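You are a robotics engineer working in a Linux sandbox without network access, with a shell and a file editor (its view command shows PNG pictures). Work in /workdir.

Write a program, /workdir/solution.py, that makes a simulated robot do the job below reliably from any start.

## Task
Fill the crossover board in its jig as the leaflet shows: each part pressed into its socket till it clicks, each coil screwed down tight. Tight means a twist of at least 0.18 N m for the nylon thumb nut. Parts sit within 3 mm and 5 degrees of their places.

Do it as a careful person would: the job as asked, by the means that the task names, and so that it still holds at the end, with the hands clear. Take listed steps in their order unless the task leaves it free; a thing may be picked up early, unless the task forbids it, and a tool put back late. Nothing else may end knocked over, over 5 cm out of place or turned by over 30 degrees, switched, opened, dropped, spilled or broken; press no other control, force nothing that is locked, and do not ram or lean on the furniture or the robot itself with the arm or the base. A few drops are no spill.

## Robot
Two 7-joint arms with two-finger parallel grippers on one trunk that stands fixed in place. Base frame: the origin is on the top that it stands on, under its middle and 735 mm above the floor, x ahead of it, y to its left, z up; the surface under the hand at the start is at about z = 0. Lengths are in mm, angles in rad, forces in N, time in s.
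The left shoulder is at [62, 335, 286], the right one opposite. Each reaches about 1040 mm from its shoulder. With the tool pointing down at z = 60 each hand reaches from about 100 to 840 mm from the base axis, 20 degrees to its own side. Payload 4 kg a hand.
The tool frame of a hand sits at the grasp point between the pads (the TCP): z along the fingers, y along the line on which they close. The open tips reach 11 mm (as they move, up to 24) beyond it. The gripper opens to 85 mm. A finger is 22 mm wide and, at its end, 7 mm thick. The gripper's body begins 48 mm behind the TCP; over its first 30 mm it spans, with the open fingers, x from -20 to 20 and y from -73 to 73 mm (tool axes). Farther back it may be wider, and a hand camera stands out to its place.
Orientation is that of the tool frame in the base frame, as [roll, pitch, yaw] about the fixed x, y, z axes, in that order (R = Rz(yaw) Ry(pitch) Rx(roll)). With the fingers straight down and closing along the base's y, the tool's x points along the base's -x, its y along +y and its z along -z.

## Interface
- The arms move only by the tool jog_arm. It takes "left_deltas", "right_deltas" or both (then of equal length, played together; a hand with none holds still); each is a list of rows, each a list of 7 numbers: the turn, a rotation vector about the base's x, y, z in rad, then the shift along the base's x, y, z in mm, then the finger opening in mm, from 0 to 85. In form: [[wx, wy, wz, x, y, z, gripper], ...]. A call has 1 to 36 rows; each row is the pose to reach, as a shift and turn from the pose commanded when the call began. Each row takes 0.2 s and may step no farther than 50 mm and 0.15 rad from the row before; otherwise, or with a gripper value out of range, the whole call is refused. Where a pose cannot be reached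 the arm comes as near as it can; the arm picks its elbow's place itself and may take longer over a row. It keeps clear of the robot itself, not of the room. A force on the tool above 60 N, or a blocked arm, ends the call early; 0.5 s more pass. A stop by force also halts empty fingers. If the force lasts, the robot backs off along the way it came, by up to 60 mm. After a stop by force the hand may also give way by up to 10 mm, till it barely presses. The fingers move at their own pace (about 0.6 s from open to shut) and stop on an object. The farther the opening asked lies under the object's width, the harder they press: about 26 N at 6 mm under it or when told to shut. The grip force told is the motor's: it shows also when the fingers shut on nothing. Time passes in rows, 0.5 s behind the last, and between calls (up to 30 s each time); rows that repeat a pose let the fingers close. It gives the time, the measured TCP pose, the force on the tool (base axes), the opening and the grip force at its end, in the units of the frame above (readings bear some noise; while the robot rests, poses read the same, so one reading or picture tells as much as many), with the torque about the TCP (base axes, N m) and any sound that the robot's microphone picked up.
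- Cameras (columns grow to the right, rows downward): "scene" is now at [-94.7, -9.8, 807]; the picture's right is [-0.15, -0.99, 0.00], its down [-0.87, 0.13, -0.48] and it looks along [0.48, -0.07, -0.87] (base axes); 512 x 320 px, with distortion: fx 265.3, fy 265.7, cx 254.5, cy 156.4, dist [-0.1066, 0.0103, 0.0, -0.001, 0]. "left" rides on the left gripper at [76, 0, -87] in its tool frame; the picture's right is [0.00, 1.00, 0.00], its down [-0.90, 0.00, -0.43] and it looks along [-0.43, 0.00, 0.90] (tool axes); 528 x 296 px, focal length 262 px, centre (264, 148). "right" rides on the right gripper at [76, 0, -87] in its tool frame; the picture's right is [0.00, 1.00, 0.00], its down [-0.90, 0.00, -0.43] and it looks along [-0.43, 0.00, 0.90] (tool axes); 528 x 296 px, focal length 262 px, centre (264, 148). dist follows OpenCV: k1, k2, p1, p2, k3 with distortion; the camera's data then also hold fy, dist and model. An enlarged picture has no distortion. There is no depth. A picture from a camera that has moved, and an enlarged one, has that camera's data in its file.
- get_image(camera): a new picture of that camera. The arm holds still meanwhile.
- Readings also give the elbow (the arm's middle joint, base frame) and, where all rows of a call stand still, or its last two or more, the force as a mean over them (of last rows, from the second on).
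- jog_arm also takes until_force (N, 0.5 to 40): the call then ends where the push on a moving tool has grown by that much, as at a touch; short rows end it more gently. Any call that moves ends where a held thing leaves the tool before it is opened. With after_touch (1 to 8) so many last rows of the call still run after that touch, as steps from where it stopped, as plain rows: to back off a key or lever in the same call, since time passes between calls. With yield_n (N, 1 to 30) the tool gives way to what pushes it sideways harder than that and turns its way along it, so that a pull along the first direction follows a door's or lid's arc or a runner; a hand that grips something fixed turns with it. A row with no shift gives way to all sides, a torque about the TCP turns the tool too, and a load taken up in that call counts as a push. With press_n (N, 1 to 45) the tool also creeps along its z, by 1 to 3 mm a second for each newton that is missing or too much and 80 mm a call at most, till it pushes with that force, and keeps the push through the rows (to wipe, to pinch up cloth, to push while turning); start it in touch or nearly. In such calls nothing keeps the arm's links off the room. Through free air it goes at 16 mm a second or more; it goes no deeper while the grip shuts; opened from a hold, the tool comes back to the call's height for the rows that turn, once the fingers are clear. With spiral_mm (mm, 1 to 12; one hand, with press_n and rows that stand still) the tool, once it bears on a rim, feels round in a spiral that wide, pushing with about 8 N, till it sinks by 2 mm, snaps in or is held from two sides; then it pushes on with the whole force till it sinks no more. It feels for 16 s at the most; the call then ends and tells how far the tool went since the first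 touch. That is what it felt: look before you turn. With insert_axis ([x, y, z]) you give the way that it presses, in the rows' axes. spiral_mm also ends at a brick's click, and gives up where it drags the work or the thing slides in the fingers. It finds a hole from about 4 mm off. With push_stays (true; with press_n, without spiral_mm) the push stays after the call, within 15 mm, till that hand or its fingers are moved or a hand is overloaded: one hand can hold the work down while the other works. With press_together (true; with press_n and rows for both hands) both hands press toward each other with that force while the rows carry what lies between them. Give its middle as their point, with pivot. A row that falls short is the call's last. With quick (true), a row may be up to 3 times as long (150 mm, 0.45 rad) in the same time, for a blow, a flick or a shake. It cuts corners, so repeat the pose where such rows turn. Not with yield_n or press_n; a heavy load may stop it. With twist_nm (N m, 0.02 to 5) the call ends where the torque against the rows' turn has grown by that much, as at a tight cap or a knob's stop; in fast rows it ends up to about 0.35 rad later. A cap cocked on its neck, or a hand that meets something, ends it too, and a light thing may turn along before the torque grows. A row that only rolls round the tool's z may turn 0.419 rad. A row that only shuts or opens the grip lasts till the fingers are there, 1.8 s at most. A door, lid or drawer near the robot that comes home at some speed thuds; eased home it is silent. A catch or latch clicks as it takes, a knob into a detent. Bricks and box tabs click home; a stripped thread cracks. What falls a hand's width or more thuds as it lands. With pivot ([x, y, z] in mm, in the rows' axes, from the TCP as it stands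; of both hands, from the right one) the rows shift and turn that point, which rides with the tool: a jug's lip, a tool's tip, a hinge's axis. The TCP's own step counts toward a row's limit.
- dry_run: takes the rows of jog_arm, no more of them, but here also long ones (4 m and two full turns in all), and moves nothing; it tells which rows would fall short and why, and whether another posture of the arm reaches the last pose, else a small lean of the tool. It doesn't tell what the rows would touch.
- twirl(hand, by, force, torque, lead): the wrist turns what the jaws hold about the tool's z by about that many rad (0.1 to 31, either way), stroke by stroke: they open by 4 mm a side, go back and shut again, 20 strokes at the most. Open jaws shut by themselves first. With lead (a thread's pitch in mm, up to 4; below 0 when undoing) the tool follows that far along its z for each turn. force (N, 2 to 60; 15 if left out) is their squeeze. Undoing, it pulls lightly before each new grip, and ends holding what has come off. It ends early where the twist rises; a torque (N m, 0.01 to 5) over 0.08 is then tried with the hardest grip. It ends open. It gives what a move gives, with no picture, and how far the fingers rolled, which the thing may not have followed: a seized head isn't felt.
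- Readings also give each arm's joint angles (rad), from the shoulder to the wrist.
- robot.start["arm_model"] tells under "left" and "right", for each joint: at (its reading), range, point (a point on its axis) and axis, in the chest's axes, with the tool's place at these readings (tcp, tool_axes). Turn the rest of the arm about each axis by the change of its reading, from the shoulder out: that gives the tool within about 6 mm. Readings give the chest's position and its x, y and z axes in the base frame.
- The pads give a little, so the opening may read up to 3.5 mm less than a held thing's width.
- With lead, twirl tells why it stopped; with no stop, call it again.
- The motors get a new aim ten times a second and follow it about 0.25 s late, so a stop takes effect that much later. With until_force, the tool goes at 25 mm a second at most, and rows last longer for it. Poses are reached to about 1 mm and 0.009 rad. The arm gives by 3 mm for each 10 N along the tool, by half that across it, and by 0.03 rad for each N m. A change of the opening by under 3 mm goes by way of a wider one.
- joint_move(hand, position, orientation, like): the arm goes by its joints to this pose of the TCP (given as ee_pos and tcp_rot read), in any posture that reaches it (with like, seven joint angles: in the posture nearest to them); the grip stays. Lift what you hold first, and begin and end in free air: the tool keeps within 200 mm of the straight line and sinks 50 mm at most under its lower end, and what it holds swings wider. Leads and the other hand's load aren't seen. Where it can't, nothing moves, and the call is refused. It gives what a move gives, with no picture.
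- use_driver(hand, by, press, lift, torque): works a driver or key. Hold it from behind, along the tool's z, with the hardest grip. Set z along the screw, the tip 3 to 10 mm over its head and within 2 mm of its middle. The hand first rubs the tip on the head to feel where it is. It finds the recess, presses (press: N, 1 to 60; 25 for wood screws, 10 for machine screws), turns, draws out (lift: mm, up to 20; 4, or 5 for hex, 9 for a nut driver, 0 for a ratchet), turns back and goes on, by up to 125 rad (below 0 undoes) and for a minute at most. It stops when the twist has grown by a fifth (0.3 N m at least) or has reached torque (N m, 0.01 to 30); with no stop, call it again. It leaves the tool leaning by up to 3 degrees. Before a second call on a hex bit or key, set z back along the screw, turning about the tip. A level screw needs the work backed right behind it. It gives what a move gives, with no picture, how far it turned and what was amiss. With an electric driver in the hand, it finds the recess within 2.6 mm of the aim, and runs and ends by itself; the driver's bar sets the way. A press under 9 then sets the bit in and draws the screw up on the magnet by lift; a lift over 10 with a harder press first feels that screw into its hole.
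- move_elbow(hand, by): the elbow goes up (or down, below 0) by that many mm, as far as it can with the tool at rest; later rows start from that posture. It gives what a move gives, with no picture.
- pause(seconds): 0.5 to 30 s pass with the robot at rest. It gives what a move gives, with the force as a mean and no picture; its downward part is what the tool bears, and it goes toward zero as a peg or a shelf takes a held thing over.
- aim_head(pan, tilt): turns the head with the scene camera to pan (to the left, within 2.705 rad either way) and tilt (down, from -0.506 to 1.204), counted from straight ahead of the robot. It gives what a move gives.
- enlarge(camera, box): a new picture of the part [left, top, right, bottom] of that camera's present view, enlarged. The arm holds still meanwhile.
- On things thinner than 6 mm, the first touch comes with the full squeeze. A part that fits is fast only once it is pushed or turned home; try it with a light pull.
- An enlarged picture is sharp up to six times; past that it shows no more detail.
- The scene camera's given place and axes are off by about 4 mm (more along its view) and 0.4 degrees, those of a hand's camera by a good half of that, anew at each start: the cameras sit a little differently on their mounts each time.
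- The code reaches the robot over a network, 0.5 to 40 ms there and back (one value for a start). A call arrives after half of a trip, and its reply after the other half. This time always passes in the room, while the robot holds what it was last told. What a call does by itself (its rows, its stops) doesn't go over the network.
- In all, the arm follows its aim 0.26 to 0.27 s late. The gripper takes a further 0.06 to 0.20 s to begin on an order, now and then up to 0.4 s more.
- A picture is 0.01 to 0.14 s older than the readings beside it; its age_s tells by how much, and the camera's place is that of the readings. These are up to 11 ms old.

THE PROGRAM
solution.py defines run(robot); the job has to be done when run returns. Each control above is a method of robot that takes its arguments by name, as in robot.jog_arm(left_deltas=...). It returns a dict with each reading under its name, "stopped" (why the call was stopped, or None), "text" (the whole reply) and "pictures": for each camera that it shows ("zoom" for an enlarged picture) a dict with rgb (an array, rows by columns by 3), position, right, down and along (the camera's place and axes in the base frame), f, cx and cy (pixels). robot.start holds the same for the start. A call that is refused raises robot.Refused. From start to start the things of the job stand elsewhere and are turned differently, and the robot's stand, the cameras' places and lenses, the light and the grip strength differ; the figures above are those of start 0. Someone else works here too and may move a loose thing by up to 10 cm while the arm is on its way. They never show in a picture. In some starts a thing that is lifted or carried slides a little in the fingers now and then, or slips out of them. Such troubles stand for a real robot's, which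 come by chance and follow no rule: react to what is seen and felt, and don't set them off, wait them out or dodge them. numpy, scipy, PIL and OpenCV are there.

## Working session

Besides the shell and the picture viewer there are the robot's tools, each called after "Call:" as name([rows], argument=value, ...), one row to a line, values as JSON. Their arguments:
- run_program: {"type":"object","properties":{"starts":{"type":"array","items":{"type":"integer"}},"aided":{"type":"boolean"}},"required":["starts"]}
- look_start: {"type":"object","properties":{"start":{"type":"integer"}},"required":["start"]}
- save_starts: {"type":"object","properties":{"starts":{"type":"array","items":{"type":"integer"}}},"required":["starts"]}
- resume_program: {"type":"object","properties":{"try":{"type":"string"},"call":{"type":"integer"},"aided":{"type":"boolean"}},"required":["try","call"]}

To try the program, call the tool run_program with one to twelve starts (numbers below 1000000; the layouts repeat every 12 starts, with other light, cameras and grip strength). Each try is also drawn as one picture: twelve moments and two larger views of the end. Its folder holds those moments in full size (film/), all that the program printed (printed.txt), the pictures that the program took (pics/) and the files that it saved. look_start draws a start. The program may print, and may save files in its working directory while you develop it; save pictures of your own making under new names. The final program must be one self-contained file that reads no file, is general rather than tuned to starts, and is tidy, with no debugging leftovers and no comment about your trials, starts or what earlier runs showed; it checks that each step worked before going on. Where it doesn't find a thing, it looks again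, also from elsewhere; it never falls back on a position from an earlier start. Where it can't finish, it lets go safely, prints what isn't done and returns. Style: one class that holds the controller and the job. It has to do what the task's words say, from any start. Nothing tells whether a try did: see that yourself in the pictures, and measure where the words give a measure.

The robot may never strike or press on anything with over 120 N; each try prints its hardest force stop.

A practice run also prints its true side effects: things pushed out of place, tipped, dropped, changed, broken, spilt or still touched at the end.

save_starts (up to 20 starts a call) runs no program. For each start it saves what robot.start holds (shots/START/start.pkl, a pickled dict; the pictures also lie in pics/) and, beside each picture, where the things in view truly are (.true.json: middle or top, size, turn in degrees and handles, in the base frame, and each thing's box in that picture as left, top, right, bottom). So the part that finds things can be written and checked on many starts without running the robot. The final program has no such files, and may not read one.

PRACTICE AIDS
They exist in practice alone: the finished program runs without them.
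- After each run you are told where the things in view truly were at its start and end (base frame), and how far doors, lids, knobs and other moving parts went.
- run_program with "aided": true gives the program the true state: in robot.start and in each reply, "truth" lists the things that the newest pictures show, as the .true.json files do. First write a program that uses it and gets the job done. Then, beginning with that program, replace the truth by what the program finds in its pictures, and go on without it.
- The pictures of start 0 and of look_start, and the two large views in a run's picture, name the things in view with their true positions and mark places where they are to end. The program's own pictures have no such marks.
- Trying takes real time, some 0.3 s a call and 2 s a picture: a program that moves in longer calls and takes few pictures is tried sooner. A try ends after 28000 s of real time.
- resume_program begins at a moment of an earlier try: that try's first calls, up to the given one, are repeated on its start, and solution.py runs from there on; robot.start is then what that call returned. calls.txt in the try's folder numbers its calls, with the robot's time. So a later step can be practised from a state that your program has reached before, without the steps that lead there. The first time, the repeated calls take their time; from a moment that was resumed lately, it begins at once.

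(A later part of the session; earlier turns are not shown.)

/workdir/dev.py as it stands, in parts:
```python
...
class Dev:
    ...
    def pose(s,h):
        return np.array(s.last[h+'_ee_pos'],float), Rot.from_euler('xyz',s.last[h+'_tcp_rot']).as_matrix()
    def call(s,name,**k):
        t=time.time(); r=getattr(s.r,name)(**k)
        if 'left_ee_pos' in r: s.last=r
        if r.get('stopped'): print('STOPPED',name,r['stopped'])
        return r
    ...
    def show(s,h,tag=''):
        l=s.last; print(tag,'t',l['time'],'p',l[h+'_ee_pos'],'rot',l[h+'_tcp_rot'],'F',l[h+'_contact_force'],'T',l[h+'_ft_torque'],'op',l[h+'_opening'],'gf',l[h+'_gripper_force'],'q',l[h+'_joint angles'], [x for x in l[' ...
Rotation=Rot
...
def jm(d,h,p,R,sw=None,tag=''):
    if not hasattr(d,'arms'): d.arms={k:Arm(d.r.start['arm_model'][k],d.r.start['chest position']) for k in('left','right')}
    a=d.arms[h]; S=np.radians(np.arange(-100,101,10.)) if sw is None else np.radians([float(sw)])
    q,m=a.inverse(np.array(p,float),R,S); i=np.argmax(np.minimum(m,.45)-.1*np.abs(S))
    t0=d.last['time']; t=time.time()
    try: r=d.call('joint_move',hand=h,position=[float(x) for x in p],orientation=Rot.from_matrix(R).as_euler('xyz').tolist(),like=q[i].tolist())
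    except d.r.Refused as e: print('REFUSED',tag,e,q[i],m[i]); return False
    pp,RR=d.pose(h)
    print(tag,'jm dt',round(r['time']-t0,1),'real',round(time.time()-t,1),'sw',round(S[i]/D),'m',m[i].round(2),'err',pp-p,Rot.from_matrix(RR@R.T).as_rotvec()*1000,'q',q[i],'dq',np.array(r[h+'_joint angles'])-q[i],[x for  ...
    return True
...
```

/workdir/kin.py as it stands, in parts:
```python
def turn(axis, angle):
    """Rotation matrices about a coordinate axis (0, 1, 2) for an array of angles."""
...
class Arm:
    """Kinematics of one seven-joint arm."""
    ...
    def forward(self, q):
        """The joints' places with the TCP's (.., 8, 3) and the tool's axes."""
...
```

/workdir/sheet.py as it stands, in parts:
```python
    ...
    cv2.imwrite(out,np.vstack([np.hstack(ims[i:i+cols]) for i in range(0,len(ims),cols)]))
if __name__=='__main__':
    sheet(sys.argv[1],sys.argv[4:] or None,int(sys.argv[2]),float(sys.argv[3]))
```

View /workdir/my/sheet.png

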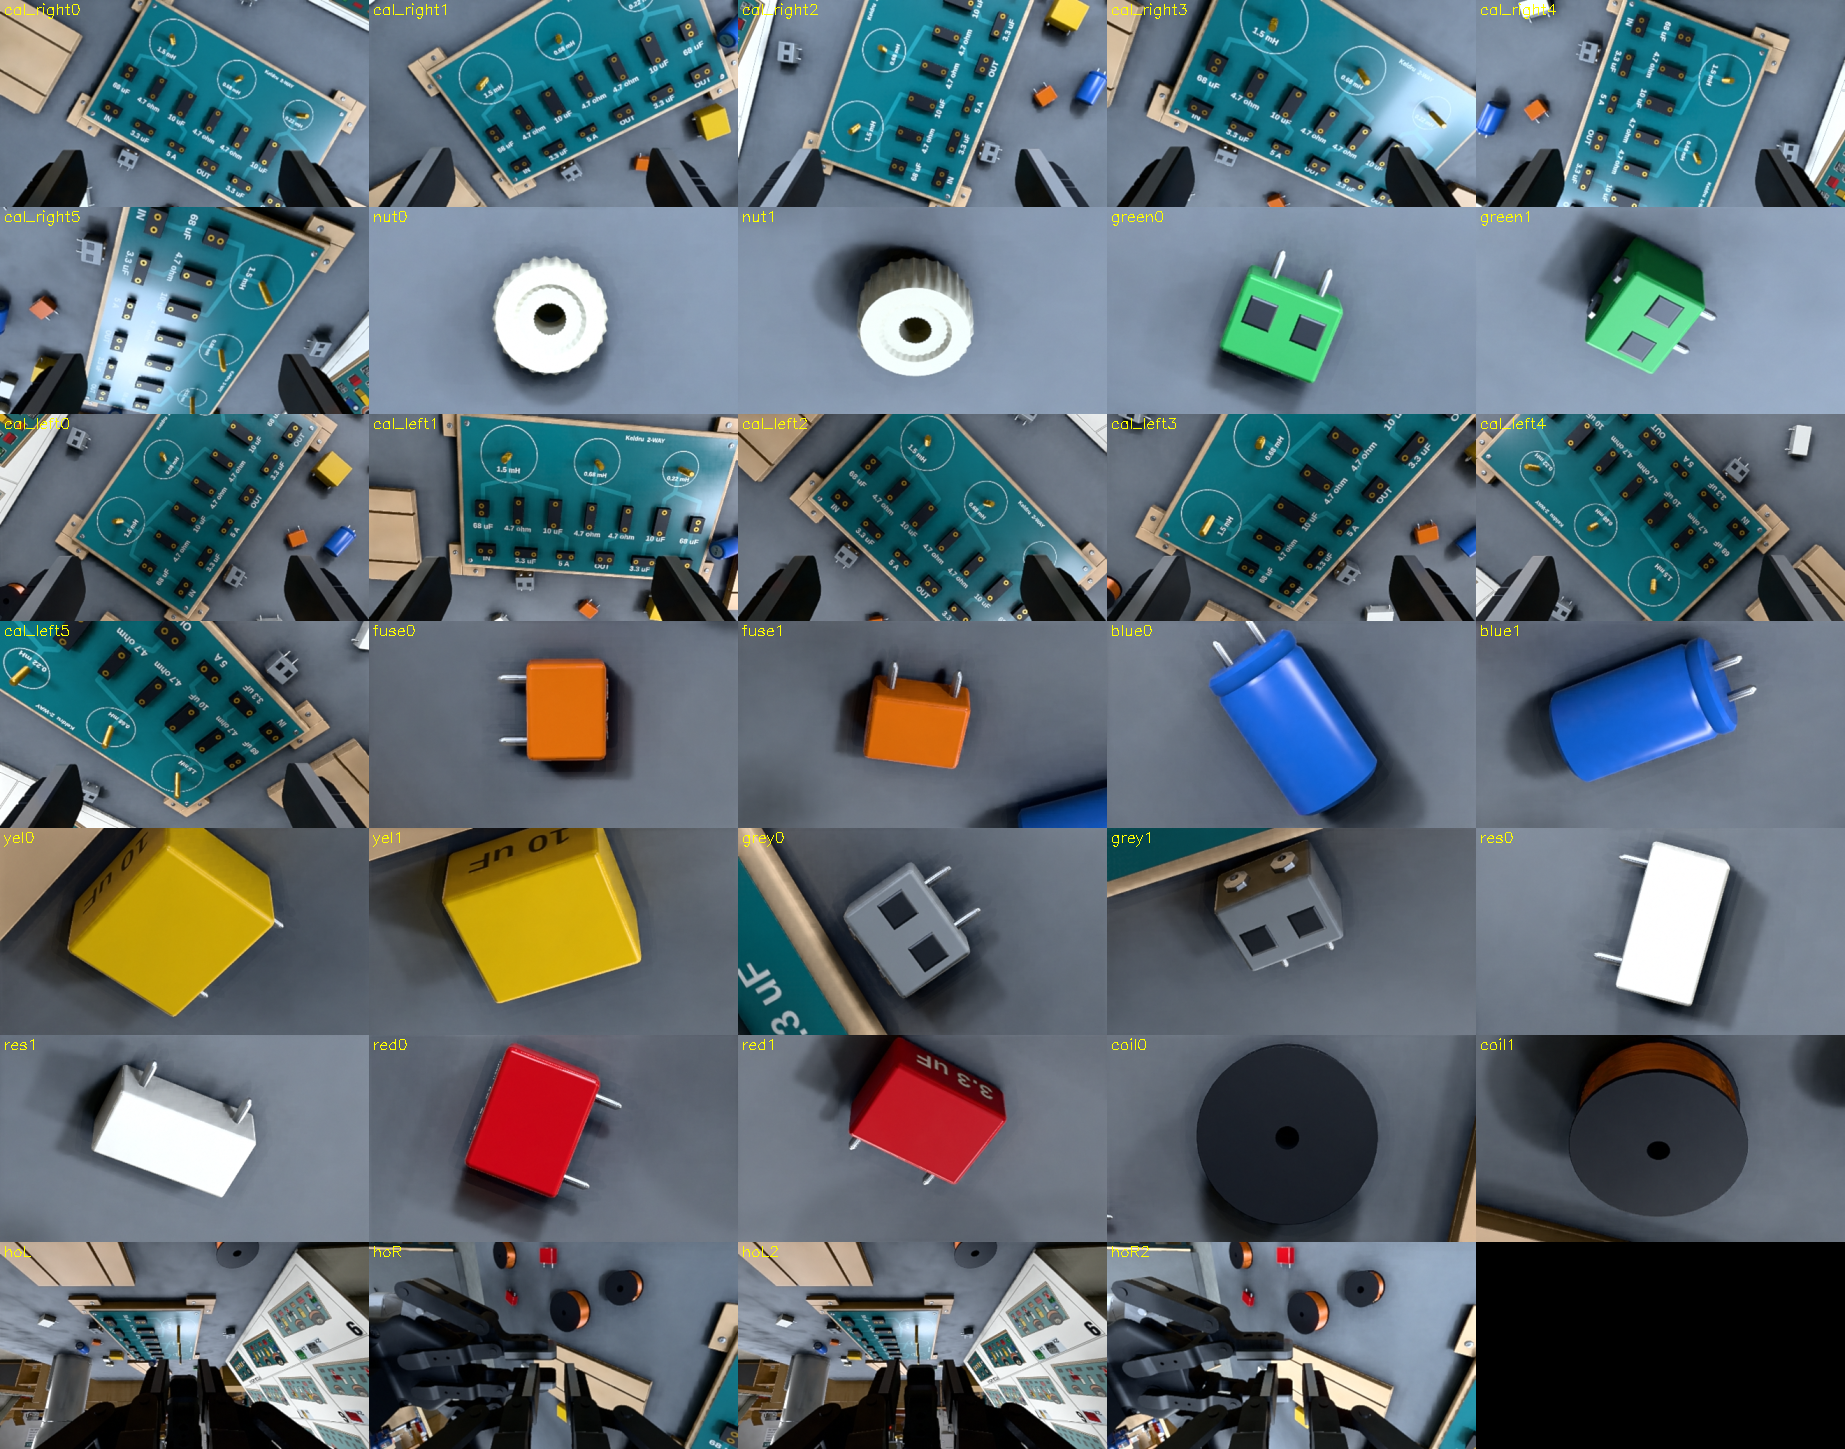

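```bash
cd /workdir; cat > t.py <<'EOF'
import pickle,numpy as np,cv2
from scipy.spatial.transform import Rotation
np.set_printoptions(precision=2,suppress=True,linewidth=200)
exec(open('kin.py').read())
L=pickle.load(open('runs/006_start0/log.pkl','rb'))
st=pickle.load(open('shots/0/start.pkl','rb'))
A={h:Arm(st['arm_model'][h],st['chest position']) for h in('left','right')}
for e in L[:16]:
    c=e['pic']; h='right' if np.linalg.norm(c['position']-np.array(e['state']['right_ee_pos']))<125 else 'left'
    p=np.array(e['state'][h+'_ee_pos']); R=Rotation.from_euler('xyz',e['state'][h+'_tcp_rot']).as_matrix()
    P,Rf=A[h].forward(e['state'][h+'_joint angles'])
    Rc=np.array([c['right'],c['down'],c['along']]).T
    print(e['name'],R.T@(c['position']-p),Rotation.from_matrix(R.T@Rc).as_rotvec()*1000,'fk',Rf.T@(c['position']-P[-1]),Rotation.from_matrix(Rf.T@Rc).as_rotvec()*1000,c['f'],c['cx'],c['cy'])
def rect(c,z,x0,x1,y0,y1,s):
    Y,X=np.meshgrid(np.arange(y1,y0,-1/s),np.arange(x1,x0,-1/s)); P=np.stack([X,Y,X*0+z],-1)
    q=(P-c['position'])@np.array([c['right'],c['down'],c['along']]).T
    return cv2.remap(c['rgb'][:,:,::-1],(c['cx']+c['f']*q[...,0]/q[...,2]).astype('f4'),(c['cy']+c['f']*q[...,1]/q[...,2]).astype('f4'),cv2.INTER_CUBIC)
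E={e['name']:e for e in L}
ims=[rect(E[n]['pic'],22,220,430,-310,30,2.5) for n in('cal_right0','cal_left1')]
for im in ims:
    for x in range(220,431,10): cv2.line(im,(0,int((430-x)*2.5)),(12,int((430-x)*2.5)),(0,255,255)); cv2.putText(im,str(x),(14,int((430-x)*2.5)+3),0,.3,(0,255,255))
    for y in range(-300,31,20): cv2.line(im,(int((30-y)*2.5),0),(int((30-y)*2.5),12),(0,255,255)); cv2.putText(im,str(y),(int((30-y)*2.5)-10,22),0,.3,(0,255,255))
cv2.imwrite('my/a.png',np.hstack(ims))
EOF
python3 t.py
```

```text
cal_right0 [ 75.13  -0.33 -87.16] [-347.17 -346.96 1542.2 ] fk [ 75.72  -0.53 -87.51] [-347.26 -346.11 1543.67] 405.6 265.5 151.9
cal_right1 [ 74.8    0.33 -87.13] [-346.37 -347.37 1543.05] fk [ 75.28  -0.37 -87.29] [-345.04 -348.27 1541.94] 405.6 264.0 148.8
cal_right2 [ 75.41   0.79 -86.85] [-347.34 -349.83 1542.03] fk [ 75.5    0.75 -87.12] [-346.83 -349.48 1544.27] 405.6 264.0 150.3
cal_right3 [ 74.96  -0.14 -87.2 ] [-349.68 -347.62 1543.51] fk [ 74.69  -0.33 -86.98] [-348.81 -346.27 1542.23] 405.6 265.5 147.2
cal_right4 [ 75.67  -0.52 -86.84] [-349.96 -347.68 1542.45] fk [ 76.24  -1.   -86.88] [-350.03 -349.05 1542.14] 405.6 267.1 150.3
cal_right5 [ 75.95  -0.49 -87.26] [-351.12 -347.92 1542.66] fk [ 75.98  -0.62 -86.64] [-349.69 -350.11 1543.85] 405.6 265.5 147.2
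nut0 [ 75.37   1.2  -86.89] [-345.95 -350.02 1543.52] fk [ 75.49   0.26 -87.09] [-346.47 -350.66 1540.58] 1359.0 269.2 145.4
nut1 [ 75.02   0.16 -86.53] [-347.55 -347.46 1542.64] fk [ 74.98  -0.21 -86.91] [-348.35 -346.34 1542.59] 1381.8 264.0 148.0
green0 [ 75.3    0.57 -86.97] [-346.8  -348.56 1543.02] fk [ 74.54   0.95 -86.73] [-348.87 -349.54 1542.16] 1381.8 258.7 148.0
green1 [ 74.78  -0.68 -87.05] [-348.82 -345.83 1543.42] fk [ 74.88   0.23 -87.2 ] [-348.53 -345.6  1544.5 ] 1381.8 264.0 148.0
cal_left0 [ 74.94   0.15 -86.15] [-346.78 -348.32 1544.24] fk [ 74.73   0.51 -85.77] [-347.77 -349.08 1544.55] 405.6 267.1 148.8
cal_left1 [ 76.03  -0.44 -85.92] [-347.91 -347.49 1543.37] fk [ 75.73  -0.21 -85.33] [-347.24 -347.76 1543.  ] 406.4 264.0 149.6
cal_left2 [ 75.46  -0.07 -85.77] [-349.65 -347.81 1543.35] fk [ 75.06  -0.52 -85.51] [-349.51 -348.36 1542.47] 406.4 264.0 148.0
cal_left3 [ 75.67  -0.4  -86.2 ] [-347.21 -348.55 1541.41] fk [ 75.44  -0.29 -85.89] [-347.02 -349.43 1543.13] 405.6 264.0 148.8
cal_left4 [ 75.22  -0.01 -85.96] [-349.11 -350.91 1541.99] fk [ 74.47   0.45 -85.34] [-350.32 -350.45 1542.17] 405.6 264.0 148.8
cal_left5 [ 75.76  -0.09 -86.07] [-349.66 -349.45 1542.5 ] fk [ 75.79   0.44 -85.58] [-349.59 -351.33 1543.2 ] 405.6 264.0 150.3
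```

View /workdir/my/a.png

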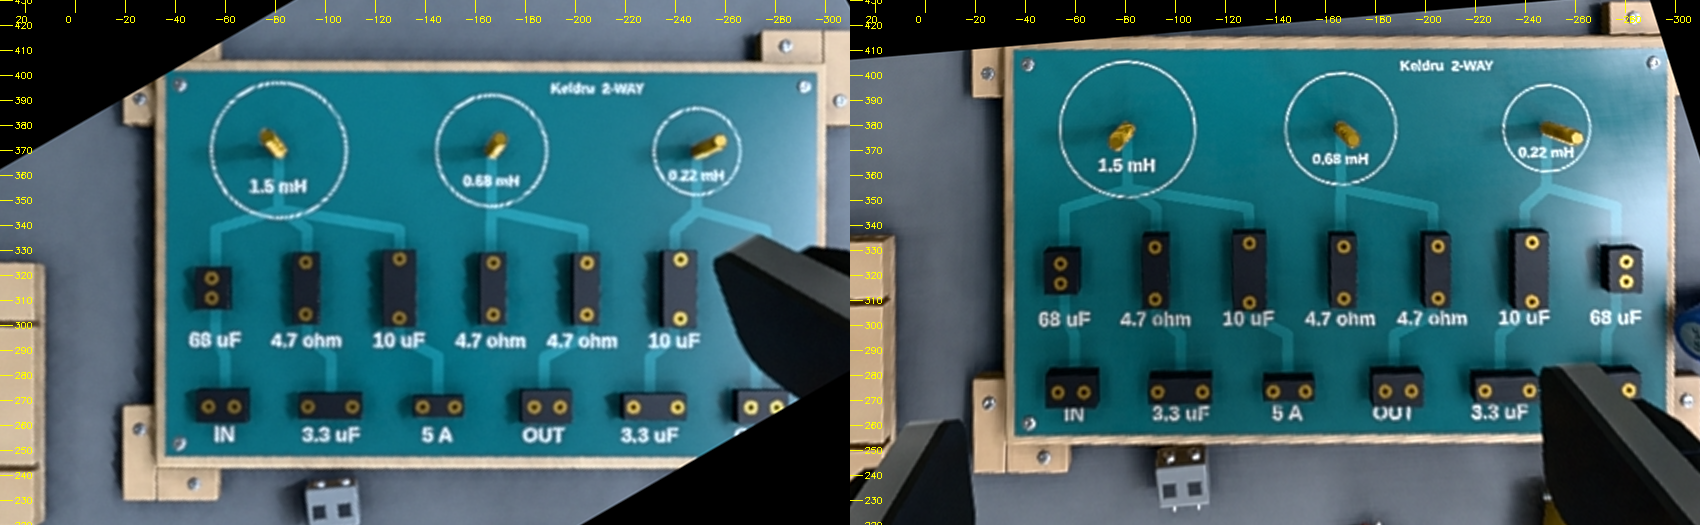

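```bash
cd /workdir; cat > ba.py <<'EOF'
import pickle,numpy as np,cv2
from scipy.spatial.transform import Rotation
from scipy.optimize import least_squares
np.set_printoptions(precision=2,suppress=True,linewidth=200)
exec(open('kin.py').read())
L=[e for e in pickle.load(open('runs/006_start0/log.pkl','rb')) if e['name'].startswith('cal')]
st=pickle.load(open('shots/0/start.pkl','rb'))
A={h:Arm(st['arm_model'][h],st['chest position']) for h in('left','right')}
def axes(c):
    U,_,V=np.linalg.svd(np.array([c['right'],c['down'],c['along']]).T); return U@V
def proj(c,p,R,P):
    q=(P-p)@R; return np.stack([c['cx']+c['f']*q[...,0]/q[...,2],c['cy']+c['f']*q[...,1]/q[...,2]],-1)
G=[]
for y,s in zip(np.linspace(-54.5,-280,7),[8,21,24,21,21,24,8]): G+=[[317-s/2,y],[317+s/2,y]]
for y,s in zip(np.linspace(-59,-275,6),[10,18,13,10,18,10]): G+=[[270,y+s/2],[270,y-s/2]]
G=np.c_[G,np.full(26,22.)]
def rings(c,p,R,G,rad):
    out=[]
    rgb=c['rgb'].astype('f4'); g=(rgb[...,0]+rgb[...,1])/2-rgb[...,2]*.7
    s=5; n=int((rad+3.5)*s); u=np.arange(-n,n+1)/s; X,Y=np.meshgrid(u,u)
    t=np.arange(-16,17)/s; r=np.hypot(*np.meshgrid(t,t)); T=np.exp(-((r-1.9)/.7)**2).astype('f4')
    for k in range(0,26,2):
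        Ms=[]
        for P in G[k:k+2]:
            uv=proj(c,p,R,P+np.stack([X,Y,X*0],-1)).astype('f4')
            im=cv2.remap(g,uv[...,0],uv[...,1],cv2.INTER_CUBIC); Ms.append(cv2.matchTemplate(im,T,cv2.TM_CCOEFF_NORMED))
        for P,M in zip(G[k:k+2],Ms):
            MM=np.minimum(*Ms) if rad>2 else M
            j,i=np.unravel_index(MM.argmax(),M.shape)
            if MM.max()<.55 or min(i,j)==0 or max(i,j)==len(M)-1: out.append([np.nan]*2); continue
            dx=.5*(MM[j,i-1]-MM[j,i+1])/(MM[j,i-1]+MM[j,i+1]-2*MM[j,i]); dy=.5*(MM[j-1,i]-MM[j+1,i])/(MM[j-1,i]+MM[j+1,i]-2*MM[j,i])
            m=len(M)//2; out.append(proj(c,p,R,P+[(i+dx-m)/s,(j+dy-m)/s,0]))
    return np.array(out)
cams=[(e['pic']['position'].copy(),axes(e['pic'])) for e in L]
for it,rad in enumerate((8,1.8,1.2)):
    obs=[rings(e['pic'],*cm,G,rad) for e,cm in zip(L,cams)]; print([int(np.isfinite(o[:,0]).sum()) for o in obs])
    def res(x):
        P=x[:78].reshape(26,3); d=x[78:].reshape(-1,6); r=[]
        for e,o,dd in zip(L,obs,d):
            c=e['pic']; r.append(np.nan_to_num(proj(c,c['position']+dd[:3],axes(c)@Rotation.from_rotvec(dd[3:]/300).as_matrix(),P)-o).ravel()); r.append(dd*.01)
        return np.concatenate(r)
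    s=least_squares(res,np.r_[G.ravel(),np.zeros(6*len(L))],loss='soft_l1',f_scale=.2)
    G=s.x[:78].reshape(26,3); d=s.x[78:].reshape(-1,6); print('med',np.median(np.abs(s.fun[s.fun!=0])))
    cams=[(e['pic']['position']+dd[:3],axes(e['pic'])@Rotation.from_rotvec(dd[3:]/300).as_matrix()) for e,dd in zip(L,d)]
print(np.c_[(G[::2]+G[1::2])/2,G[1::2]-G[::2]])
pickle.dump((obs,G),open('my/obs.pkl','wb'))
for src in('cam','tool','fk'):
  for intr in (0,1):
    def base(e):
        h='left' if 'left' in e['name'] else 'right'; c=e['pic']
        if src=='cam': return c['position'],axes(c)
        if src=='tool': p=np.array(e['state'][h+'_ee_pos']); R=Rotation.from_euler('xyz',e['state'][h+'_tcp_rot']).as_matrix()
        else: P,R=A[h].forward(e['state'][h+'_joint angles']); p=P[-1]
        return p+R@[76,0,-87], R@np.array([[0,1,0],[-.9018,0,-.4321],[-.4321,0,.9018]]).T
    def res2(x):
        P=x[:78].reshape(26,3); r=[]
        for e,o in zip(L,obs):
            k=78+6*('left' in e['name']); dd=x[k:k+6]; p,R=base(e); c=dict(e['pic']); c['f']*=1+intr*x[90+('left' in e['name'])]/100
            r.append(np.nan_to_num(proj(c,p+R@dd[:3],R@Rotation.from_rotvec(dd[3:]/1000).as_matrix(),P)-o).ravel())
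        return np.concatenate(r)
    s=least_squares(res2,np.r_[G.ravel(),np.zeros(14)],loss='soft_l1',f_scale=.3)
    f=s.fun.reshape(12,26,2); 
    print(src,'med',np.median(np.abs(f[f!=0])).round(3),s.x[78:],'z',s.x[2:78:3].mean().round(2)); 
    if intr==0: print('   per view',np.array([np.median(v[v[:,0]!=0],0) for v in f]).T); Gs=s.x[:78].reshape(26,3)
    if intr==0 and src=='cam': print(np.c_[(Gs[::2]+Gs[1::2])/2,Gs[1::2]-Gs[::2]])
EOF
python3 ba.py
```

```text
[24, 26, 20, 22, 22, 26, 24, 24, 24, 20, 20, 18]
med 0.03823151965980287
[24, 26, 21, 23, 22, 26, 24, 25, 24, 20, 20, 19]
med 0.01693251291342769
[24, 26, 21, 23, 22, 26, 24, 25, 24, 20, 20, 19]
med 0.016650124838221814
[[ 315.67  -56.21   18.76    8.01    0.      0.02]
 [ 315.7   -94.34   18.76   21.05    0.01    0.03]
 [ 315.72 -132.47   18.74   24.04    0.01    0.07]
 [ 315.75 -170.62   18.78   21.07    0.      0.09]
 [ 315.77 -208.75   18.8    21.07    0.02    0.03]
 [ 315.78 -246.86   18.85   24.03    0.      0.  ]
 [ 315.84 -284.96   18.91    8.06    0.02    0.03]
 [ 267.52  -60.25   18.63    0.01  -10.53   -0.  ]
 [ 267.53 -104.4    18.6    -0.01  -18.04   -0.01]
 [ 267.56 -148.55   18.58    0.02  -13.02    0.05]
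 [ 267.59 -192.71   18.64    0.02  -10.54    0.07]
 [ 267.6  -236.88   18.63   -0.02  -18.06   -0.08]
 [ 267.65 -281.     18.72   -0.01  -10.5    -0.01]]
cam med 0.233 [   1.14   -2.46    0.32   -9.53    2.72   -1.41    0.77    2.44    3.52   -6.06    3.16    5.39 -411.79   44.19] z 20.01
   per view [[ 0.1  -0.31 -0.86 -0.33  0.25  0.5   0.09  0.05 -0.34  0.35  0.15 -0.33]
 [ 0.03 -0.03  0.08 -0.48  0.1   0.22 -0.08  0.74  0.04  0.19 -0.29 -0.51]]
[[ 315.29  -56.39   19.94    7.92    0.     -0.02]
 [ 315.29  -94.13   19.94   20.84   -0.04   -0.01]
 [ 315.25 -131.89   19.95   23.8    -0.04    0.03]
 [ 315.21 -169.66   20.03   20.86   -0.03    0.08]
 [ 315.16 -207.4    20.1    20.85   -0.02   -0.01]
 [ 315.07 -245.12   20.21   23.84    0.02   -0.01]
 [ 315.12 -282.99   20.22    8.      0.02    0.01]
 [ 267.62  -60.29   19.99    0.01  -10.41   -0.02]
 [ 267.58 -103.98   19.92   -0.03  -17.86   -0.04]
 [ 267.52 -147.71   19.89   -0.01  -12.9     0.07]
 [ 267.47 -191.44   20.      0.    -10.43    0.11]
 [ 267.33 -235.3    19.79   -0.    -17.86   -0.05]
 [ 267.36 -278.85   20.18    0.04  -10.43   -0.12]]
cam med 0.205 [  1.42  -3.12   3.25 -11.43   1.61  -0.77   0.75   1.72   3.26  -8.05   3.19   5.9    1.32   2.45] z 19.51
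tool med 0.11 [  1.54   0.67  -4.29   0.82   1.37  -2.35   0.38   2.23   1.03  -5.07   4.09   3.4  -32.8   72.7 ] z 20.51
   per view [[-0.01 -0.   -0.18 -0.09 -0.01  0.32  0.29 -0.23  0.    0.12 -0.05 -0.02]
 [ 0.02  0.02 -0.13  0.19 -0.19  0.02 -0.17 -0.04  0.16 -0.02  0.29 -0.15]]
tool med 0.107 [ 1.54  0.6  -3.41  0.66  1.35 -2.34  0.37  2.12  0.77 -5.37  4.13  3.36  0.17  0.56] z 20.43
fk med 0.262 [  0.45   1.4   -6.35   3.88   3.77 -16.88  -0.95   2.54  -0.07  -4.91   9.32  -8.16 399.74  39.79] z 21.02
   per view [[ 0.34 -0.77  0.06  0.7  -0.38  0.04  0.28 -0.21 -0.74 -0.1   0.47  0.15]
 [-0.25 -0.18 -0.06  0.23 -0.04  0.21 -0.2  -0.34  0.36  0.01  0.78 -0.13]]
fk med 0.24 [  0.11   2.13  -2.63   5.96   5.33 -14.64  -1.05   3.9   -3.37  -1.25   9.61  -5.87  -4.84  -2.57] z 21.85
```

```bash
cd /workdir
cat > ba2.py <<'EOF'
src=open('ba.py').read(); exec(src[:src.index('G=[]')])
obs,_=pickle.load(open('my/obs.pkl','rb'))
G=[]
for y,s in zip(np.linspace(114,-114,7),[8,21,24,21,21,24,8]): G+=[[-s/2,y],[s/2,y]]
for y,s in zip(np.linspace(110,-110,6),[10.5,18,13,10.5,18,10.5]): G+=[[-48,y+s/2],[-48,y-s/2]]
G=np.c_[G,np.zeros(26)]
RC=np.array([[0,1,0],[-.9018,0,-.4321],[-.4321,0,.9018]]).T; U,_,V=np.linalg.svd(RC); RC=U@V
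def tool(e,h): return np.array(e['state'][h+'_ee_pos']),Rotation.from_euler('xyz',e['state'][h+'_tcp_rot']).as_matrix()
def cam(e,h,x):
    p,R=tool(e,h); dd=x[6+6*(h=='left'):][:6]
    return p+R@(dd[:3]+[76,0,-87]),R@RC@Rotation.from_rotvec(dd[3:]/1000).as_matrix()
def res(x,use,fs=0):
    P=G@Rotation.from_rotvec(x[3:6]/1000).as_matrix().T+x[:3]; r=[]
    for i in use:
        e=L[i]; h='left' if 'left' in e['name'] else 'right'; p,R=cam(e,h,x); d=x[20+6*i:26+6*i]; c=dict(e['pic']); c['f']*=1+fs*x[18+(h=='left')]/100
        r+=[np.nan_to_num(proj(c,p+d[:3],Rotation.from_rotvec(d[3:]/1000).as_matrix()@R,P)-obs[i]).ravel()/.05,d[:3]/.12,d[3:]/.4]
    return np.concatenate(r+[x[6:9]/3,x[12:15]/3,x[9:12]/5,x[15:18]/5])
if __name__=='__main__':
  for use,fs in ((range(12),1),(range(12),0),([0,2,4,6,8,10],0),([1,3,5,7,9,11],0),([2,5,8,11],0),([1,4,7,10],0)):
    s=least_squares(res,np.r_[315,-170,20,np.zeros(17+72)],args=(use,fs),loss='soft_l1',f_scale=2)
    print(s.x[:20],round(s.cost))
    if len(use)==12 and not fs: X=s.x; print(s.x[20:].reshape(12,6).T); pickle.dump(X,open('my/cal0.pkl','wb'))
EOF
python3 ba2.py; cat > t.py <<'EOF'
__name__='x'; exec(open('ba2.py').read())
X=pickle.load(open('my/cal0.pkl','rb'))
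def rect(i,z,x0,x1,y0,y1,s):
    e=L[i]; p,R=cam(e,'left' if 'left' in e['name'] else 'right',X); d=X[20+6*i:26+6*i]; p=p+d[:3]; R=Rotation.from_rotvec(d[3:]/1000).as_matrix()@R
    Y,Xx=np.meshgrid(np.arange(y1,y0,-1/s),np.arange(x1,x0,-1/s)); P=np.stack([Xx,Y,Xx*0],-1)@Rotation.from_rotvec(X[3:6]/1000).as_matrix().T+[X[0],X[1],z]
    uv=proj(e['pic'],p,R,P).astype('f4'); return cv2.remap(e['pic']['rgb'][:,:,::-1],uv[...,0],uv[...,1],cv2.INTER_CUBIC).astype('f4')
def height(name,box,zs,views):
    sc=[]
    for z in zs:
        ims=[cv2.Laplacian(cv2.GaussianBlur(rect(i,z,*box,3).mean(-1),(0,0),2),cv2.CV_32F).ravel() for i in views]; C=np.corrcoef(ims); sc.append(np.nanmean(C))
    print(name,zs[np.argmax(sc)],max(sc))
height('pcb',(70,85,-70,-20),np.arange(8,20,.1),[0,1,2,3,4,6,7])
height('jig',(-88,-55,115,150),np.arange(0,20,.2),[0,1,2,3,6,7])
# stud tips by silhouettes
im=np.median([rect(i,14.4,-100,115,-160,160,4) for i in (0,1,2,3,4,6,7)],0).astype('u1').copy()
for x in range(-100,116,10): cv2.line(im,(0,(115-x)*4),(1280,(115-x)*4),(0,255,255) if x%50==0 else (90,90,90)); cv2.putText(im,str(x),(2,(115-x)*4-2),0,.35,(0,255,255))
for y in range(-160,161,10): cv2.line(im,((160-y)*4,0),((160-y)*4,900),(0,255,255) if y%50==0 else (90,90,90)); cv2.putText(im,str(y),((160-y)*4+1,12),0,.35,(0,255,255))
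cv2.imwrite('my/a.png',im)
for y0 in (86,0,-82):
    best=[]
    for z in np.arange(30,60,.5):
        ims=np.array([rect(i,z,45,70,y0-12,y0+12,4) for i in (0,1,2,3,4,5,6,7,10,11)]); ok=ims.sum(-1)>0
        m=((ims[...,2]-ims[...,0]>15)|~ok).all(0); jj,ii=np.nonzero(m)
        if m.sum(): best.append((z,m.sum()/16,70-jj.mean()/4,y0+12-ii.mean()/4))
    print(np.array(best[::8]+best[-5:]).T)
EOF
python3 t.py
```

```text
[ 314.94 -169.99   20.87   -0.07   -0.09   -2.12    1.82    1.21   -2.85   -3.      2.33    0.04   -3.39    0.94    0.59   -3.48    2.21    5.45    0.21    0.13] 222
[ 314.94 -169.99   20.97   -0.1    -0.03   -2.17    1.48    1.21   -2.45   -2.64    2.37    0.09   -3.58    0.95    0.81   -3.3     2.16    5.52  -28.25   -6.28] 226
[[ 0.05 -0.09  0.05 -0.06 -0.07  0.11 -0.09  0.06 -0.03  0.06  0.05 -0.04]
 [ 0.06  0.01 -0.04  0.01  0.07  0.05 -0.1   0.04 -0.07  0.04  0.04 -0.12]
 [-0.02  0.01 -0.14  0.19 -0.04  0.09 -0.07  0.09 -0.13 -0.01 -0.    0.05]
 [ 0.36 -0.08 -0.22 -0.37  0.57 -0.55 -0.64  0.38  0.04  0.23  0.19 -0.19]
 [-0.23  0.07 -0.19  0.51  0.13 -0.39  0.14  0.15  0.13 -0.07 -0.11  0.08]
 [ 0.46 -0.4   0.47 -0.54 -0.23  0.46 -0.91 -0.34 -0.6   1.33  0.43  0.12]]
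[ 315.04 -169.99   20.13   -0.36    0.14   -0.5     1.15    1.05   -1.62   -1.96    2.69   -1.83   -4.12    0.92    1.56   -2.61    2.56    4.3     3.69    0.08] 121
[ 314.9  -170.02   21.05    0.12   -0.18   -3.64    1.41    1.46   -2.64   -2.99    1.69    1.64   -3.44    1.11    0.71   -3.6     1.29    6.38   16.79    4.59] 94
[ 314.8  -169.88   21.34    0.25    0.08   -3.05    1.52    1.35   -2.81   -2.82    2.17    0.47   -3.58    1.05    0.43   -3.11    1.67    6.63    0.48   -0.05] 87
[ 315.14 -170.11   21.2    -0.12   -0.17    1.11    1.38    0.99   -2.75   -1.79    3.21   -2.75   -3.38    0.78    0.57   -3.79    2.5     2.22   -0.21    0.66] 65
pcb 14.099999999999978 0.5877998506649477
jig 13.4 0.5225523717407633
[[30.   34.   38.   42.   46.   46.   46.5  47.   47.5  48.  ]
 [27.88 27.44 27.38 25.38 10.5  10.5   7.25  4.38  2.    0.56]
 [56.86 56.83 56.81 56.84 56.63 56.63 56.44 56.17 55.97 55.58]
 [87.79 87.85 87.85 87.9  87.78 87.78 87.72 87.62 87.54 87.47]]
[[30.   34.   38.   42.   42.5  43.   43.5  44.   44.5 ]
 [25.   24.81 23.81 12.    8.44  5.44  3.12  1.25  0.12]
 [56.86 56.87 57.02 56.71 56.54 56.34 56.1  55.84 55.62]
 [-0.23 -0.17 -0.12 -0.07  0.01  0.1   0.26  0.36  0.5 ]]
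[[ 30.    34.    38.    39.    39.5   40.    40.5   41.  ]
 [ 26.75  26.81  19.06  12.5    9.06   6.     3.31   1.25]
 [ 56.69  56.69  56.84  56.62  56.53  56.37  56.29  56.2 ]
 [-85.26 -85.24 -84.68 -84.34 -84.19 -83.94 -83.84 -83.66]]
```

View /workdir/my/a.png

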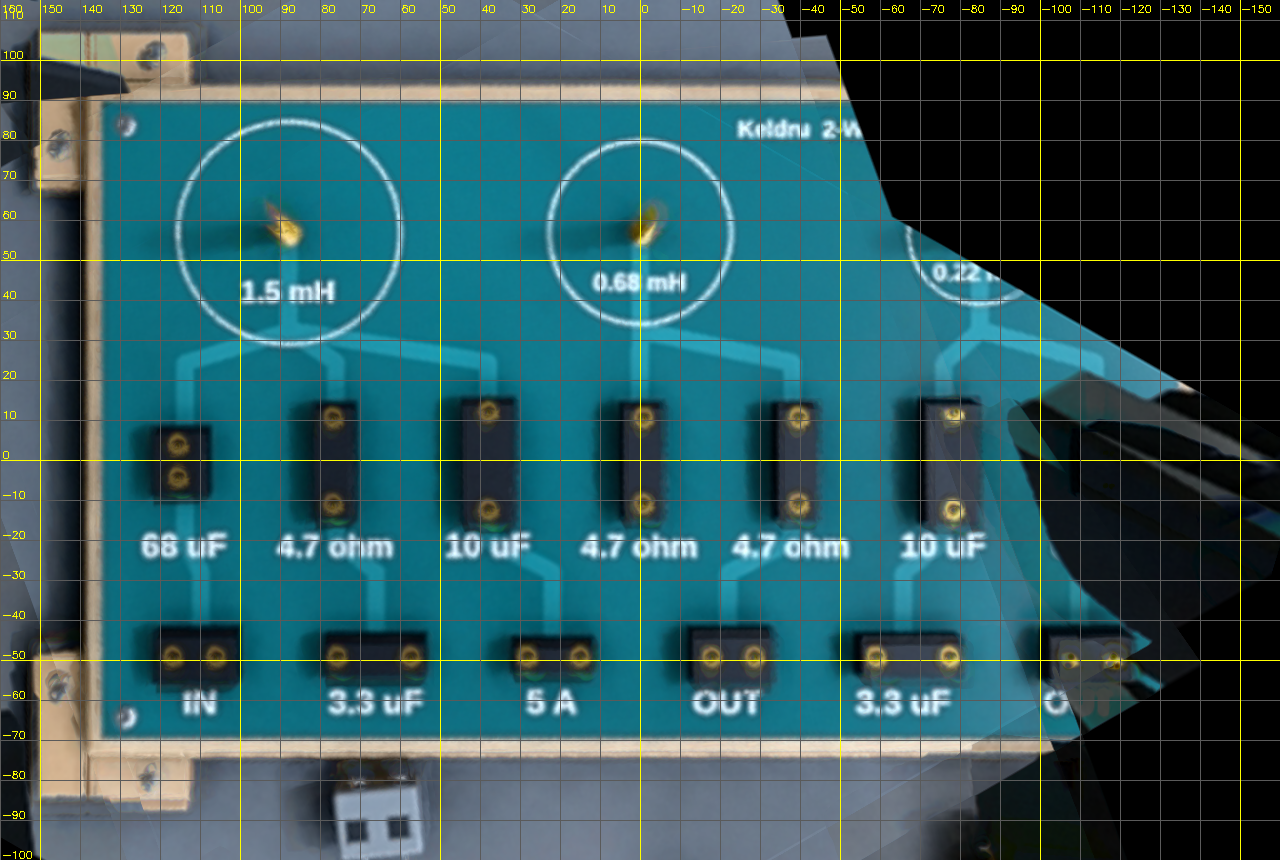

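```bash
cd /workdir
cat > dims.py <<'EOF'
__name__='x'; exec(open('ba2.py').read())
X=pickle.load(open('my/cal0.pkl','rb'))
E={e['name']:e for e in pickle.load(open('runs/006_start0/log.pkl','rb'))}
def rect(n,h,P0,z,yaw,s=10,w=24):
    e=E[n]; p,R=cam(e,h,X)
    Y,Xx=np.meshgrid(np.arange(w,-w,-1/s),np.arange(w,-w,-1/s)); P=np.stack([Xx,Y,Xx*0],-1)@turn(2,np.radians(yaw)).T+[P0[0],P0[1],z]
    uv=proj(e['pic'],p,R,P).astype('f4'); im=cv2.remap(e['pic']['rgb'][:,:,::-1],uv[...,0],uv[...,1],cv2.INTER_CUBIC)
    for k in range(-20,21,2):
        c=(0,255,255) if k%10==0 else (0,120,120); a=int((w-k)*s); m=im.copy()
        cv2.line(m,(0,a),(2000,a),c); cv2.line(m,(a,0),(a,2000),c); im=cv2.addWeighted(im,.5,m,.5,0)
    return im
ims=[rect('fuse0','left',[190,-187],4.5,54),rect('blue0','left',[144,-213],10,-98),rect('grey0','left',[221,-105],7,95),rect('res0','left',[155,-81],5.5,-53),
rect('red0','left',[456,193],5.5,89),rect('yel0','left',[189,143],9,177),rect('nut0','right',[404,-621],14,0),rect('coil0','left',[388,143],24,0)]
cv2.imwrite('my/a.png',np.vstack([np.hstack(ims[:4]),np.hstack(ims[4:])]))
EOF
python3 dims.py
```

```text
(no output)
```

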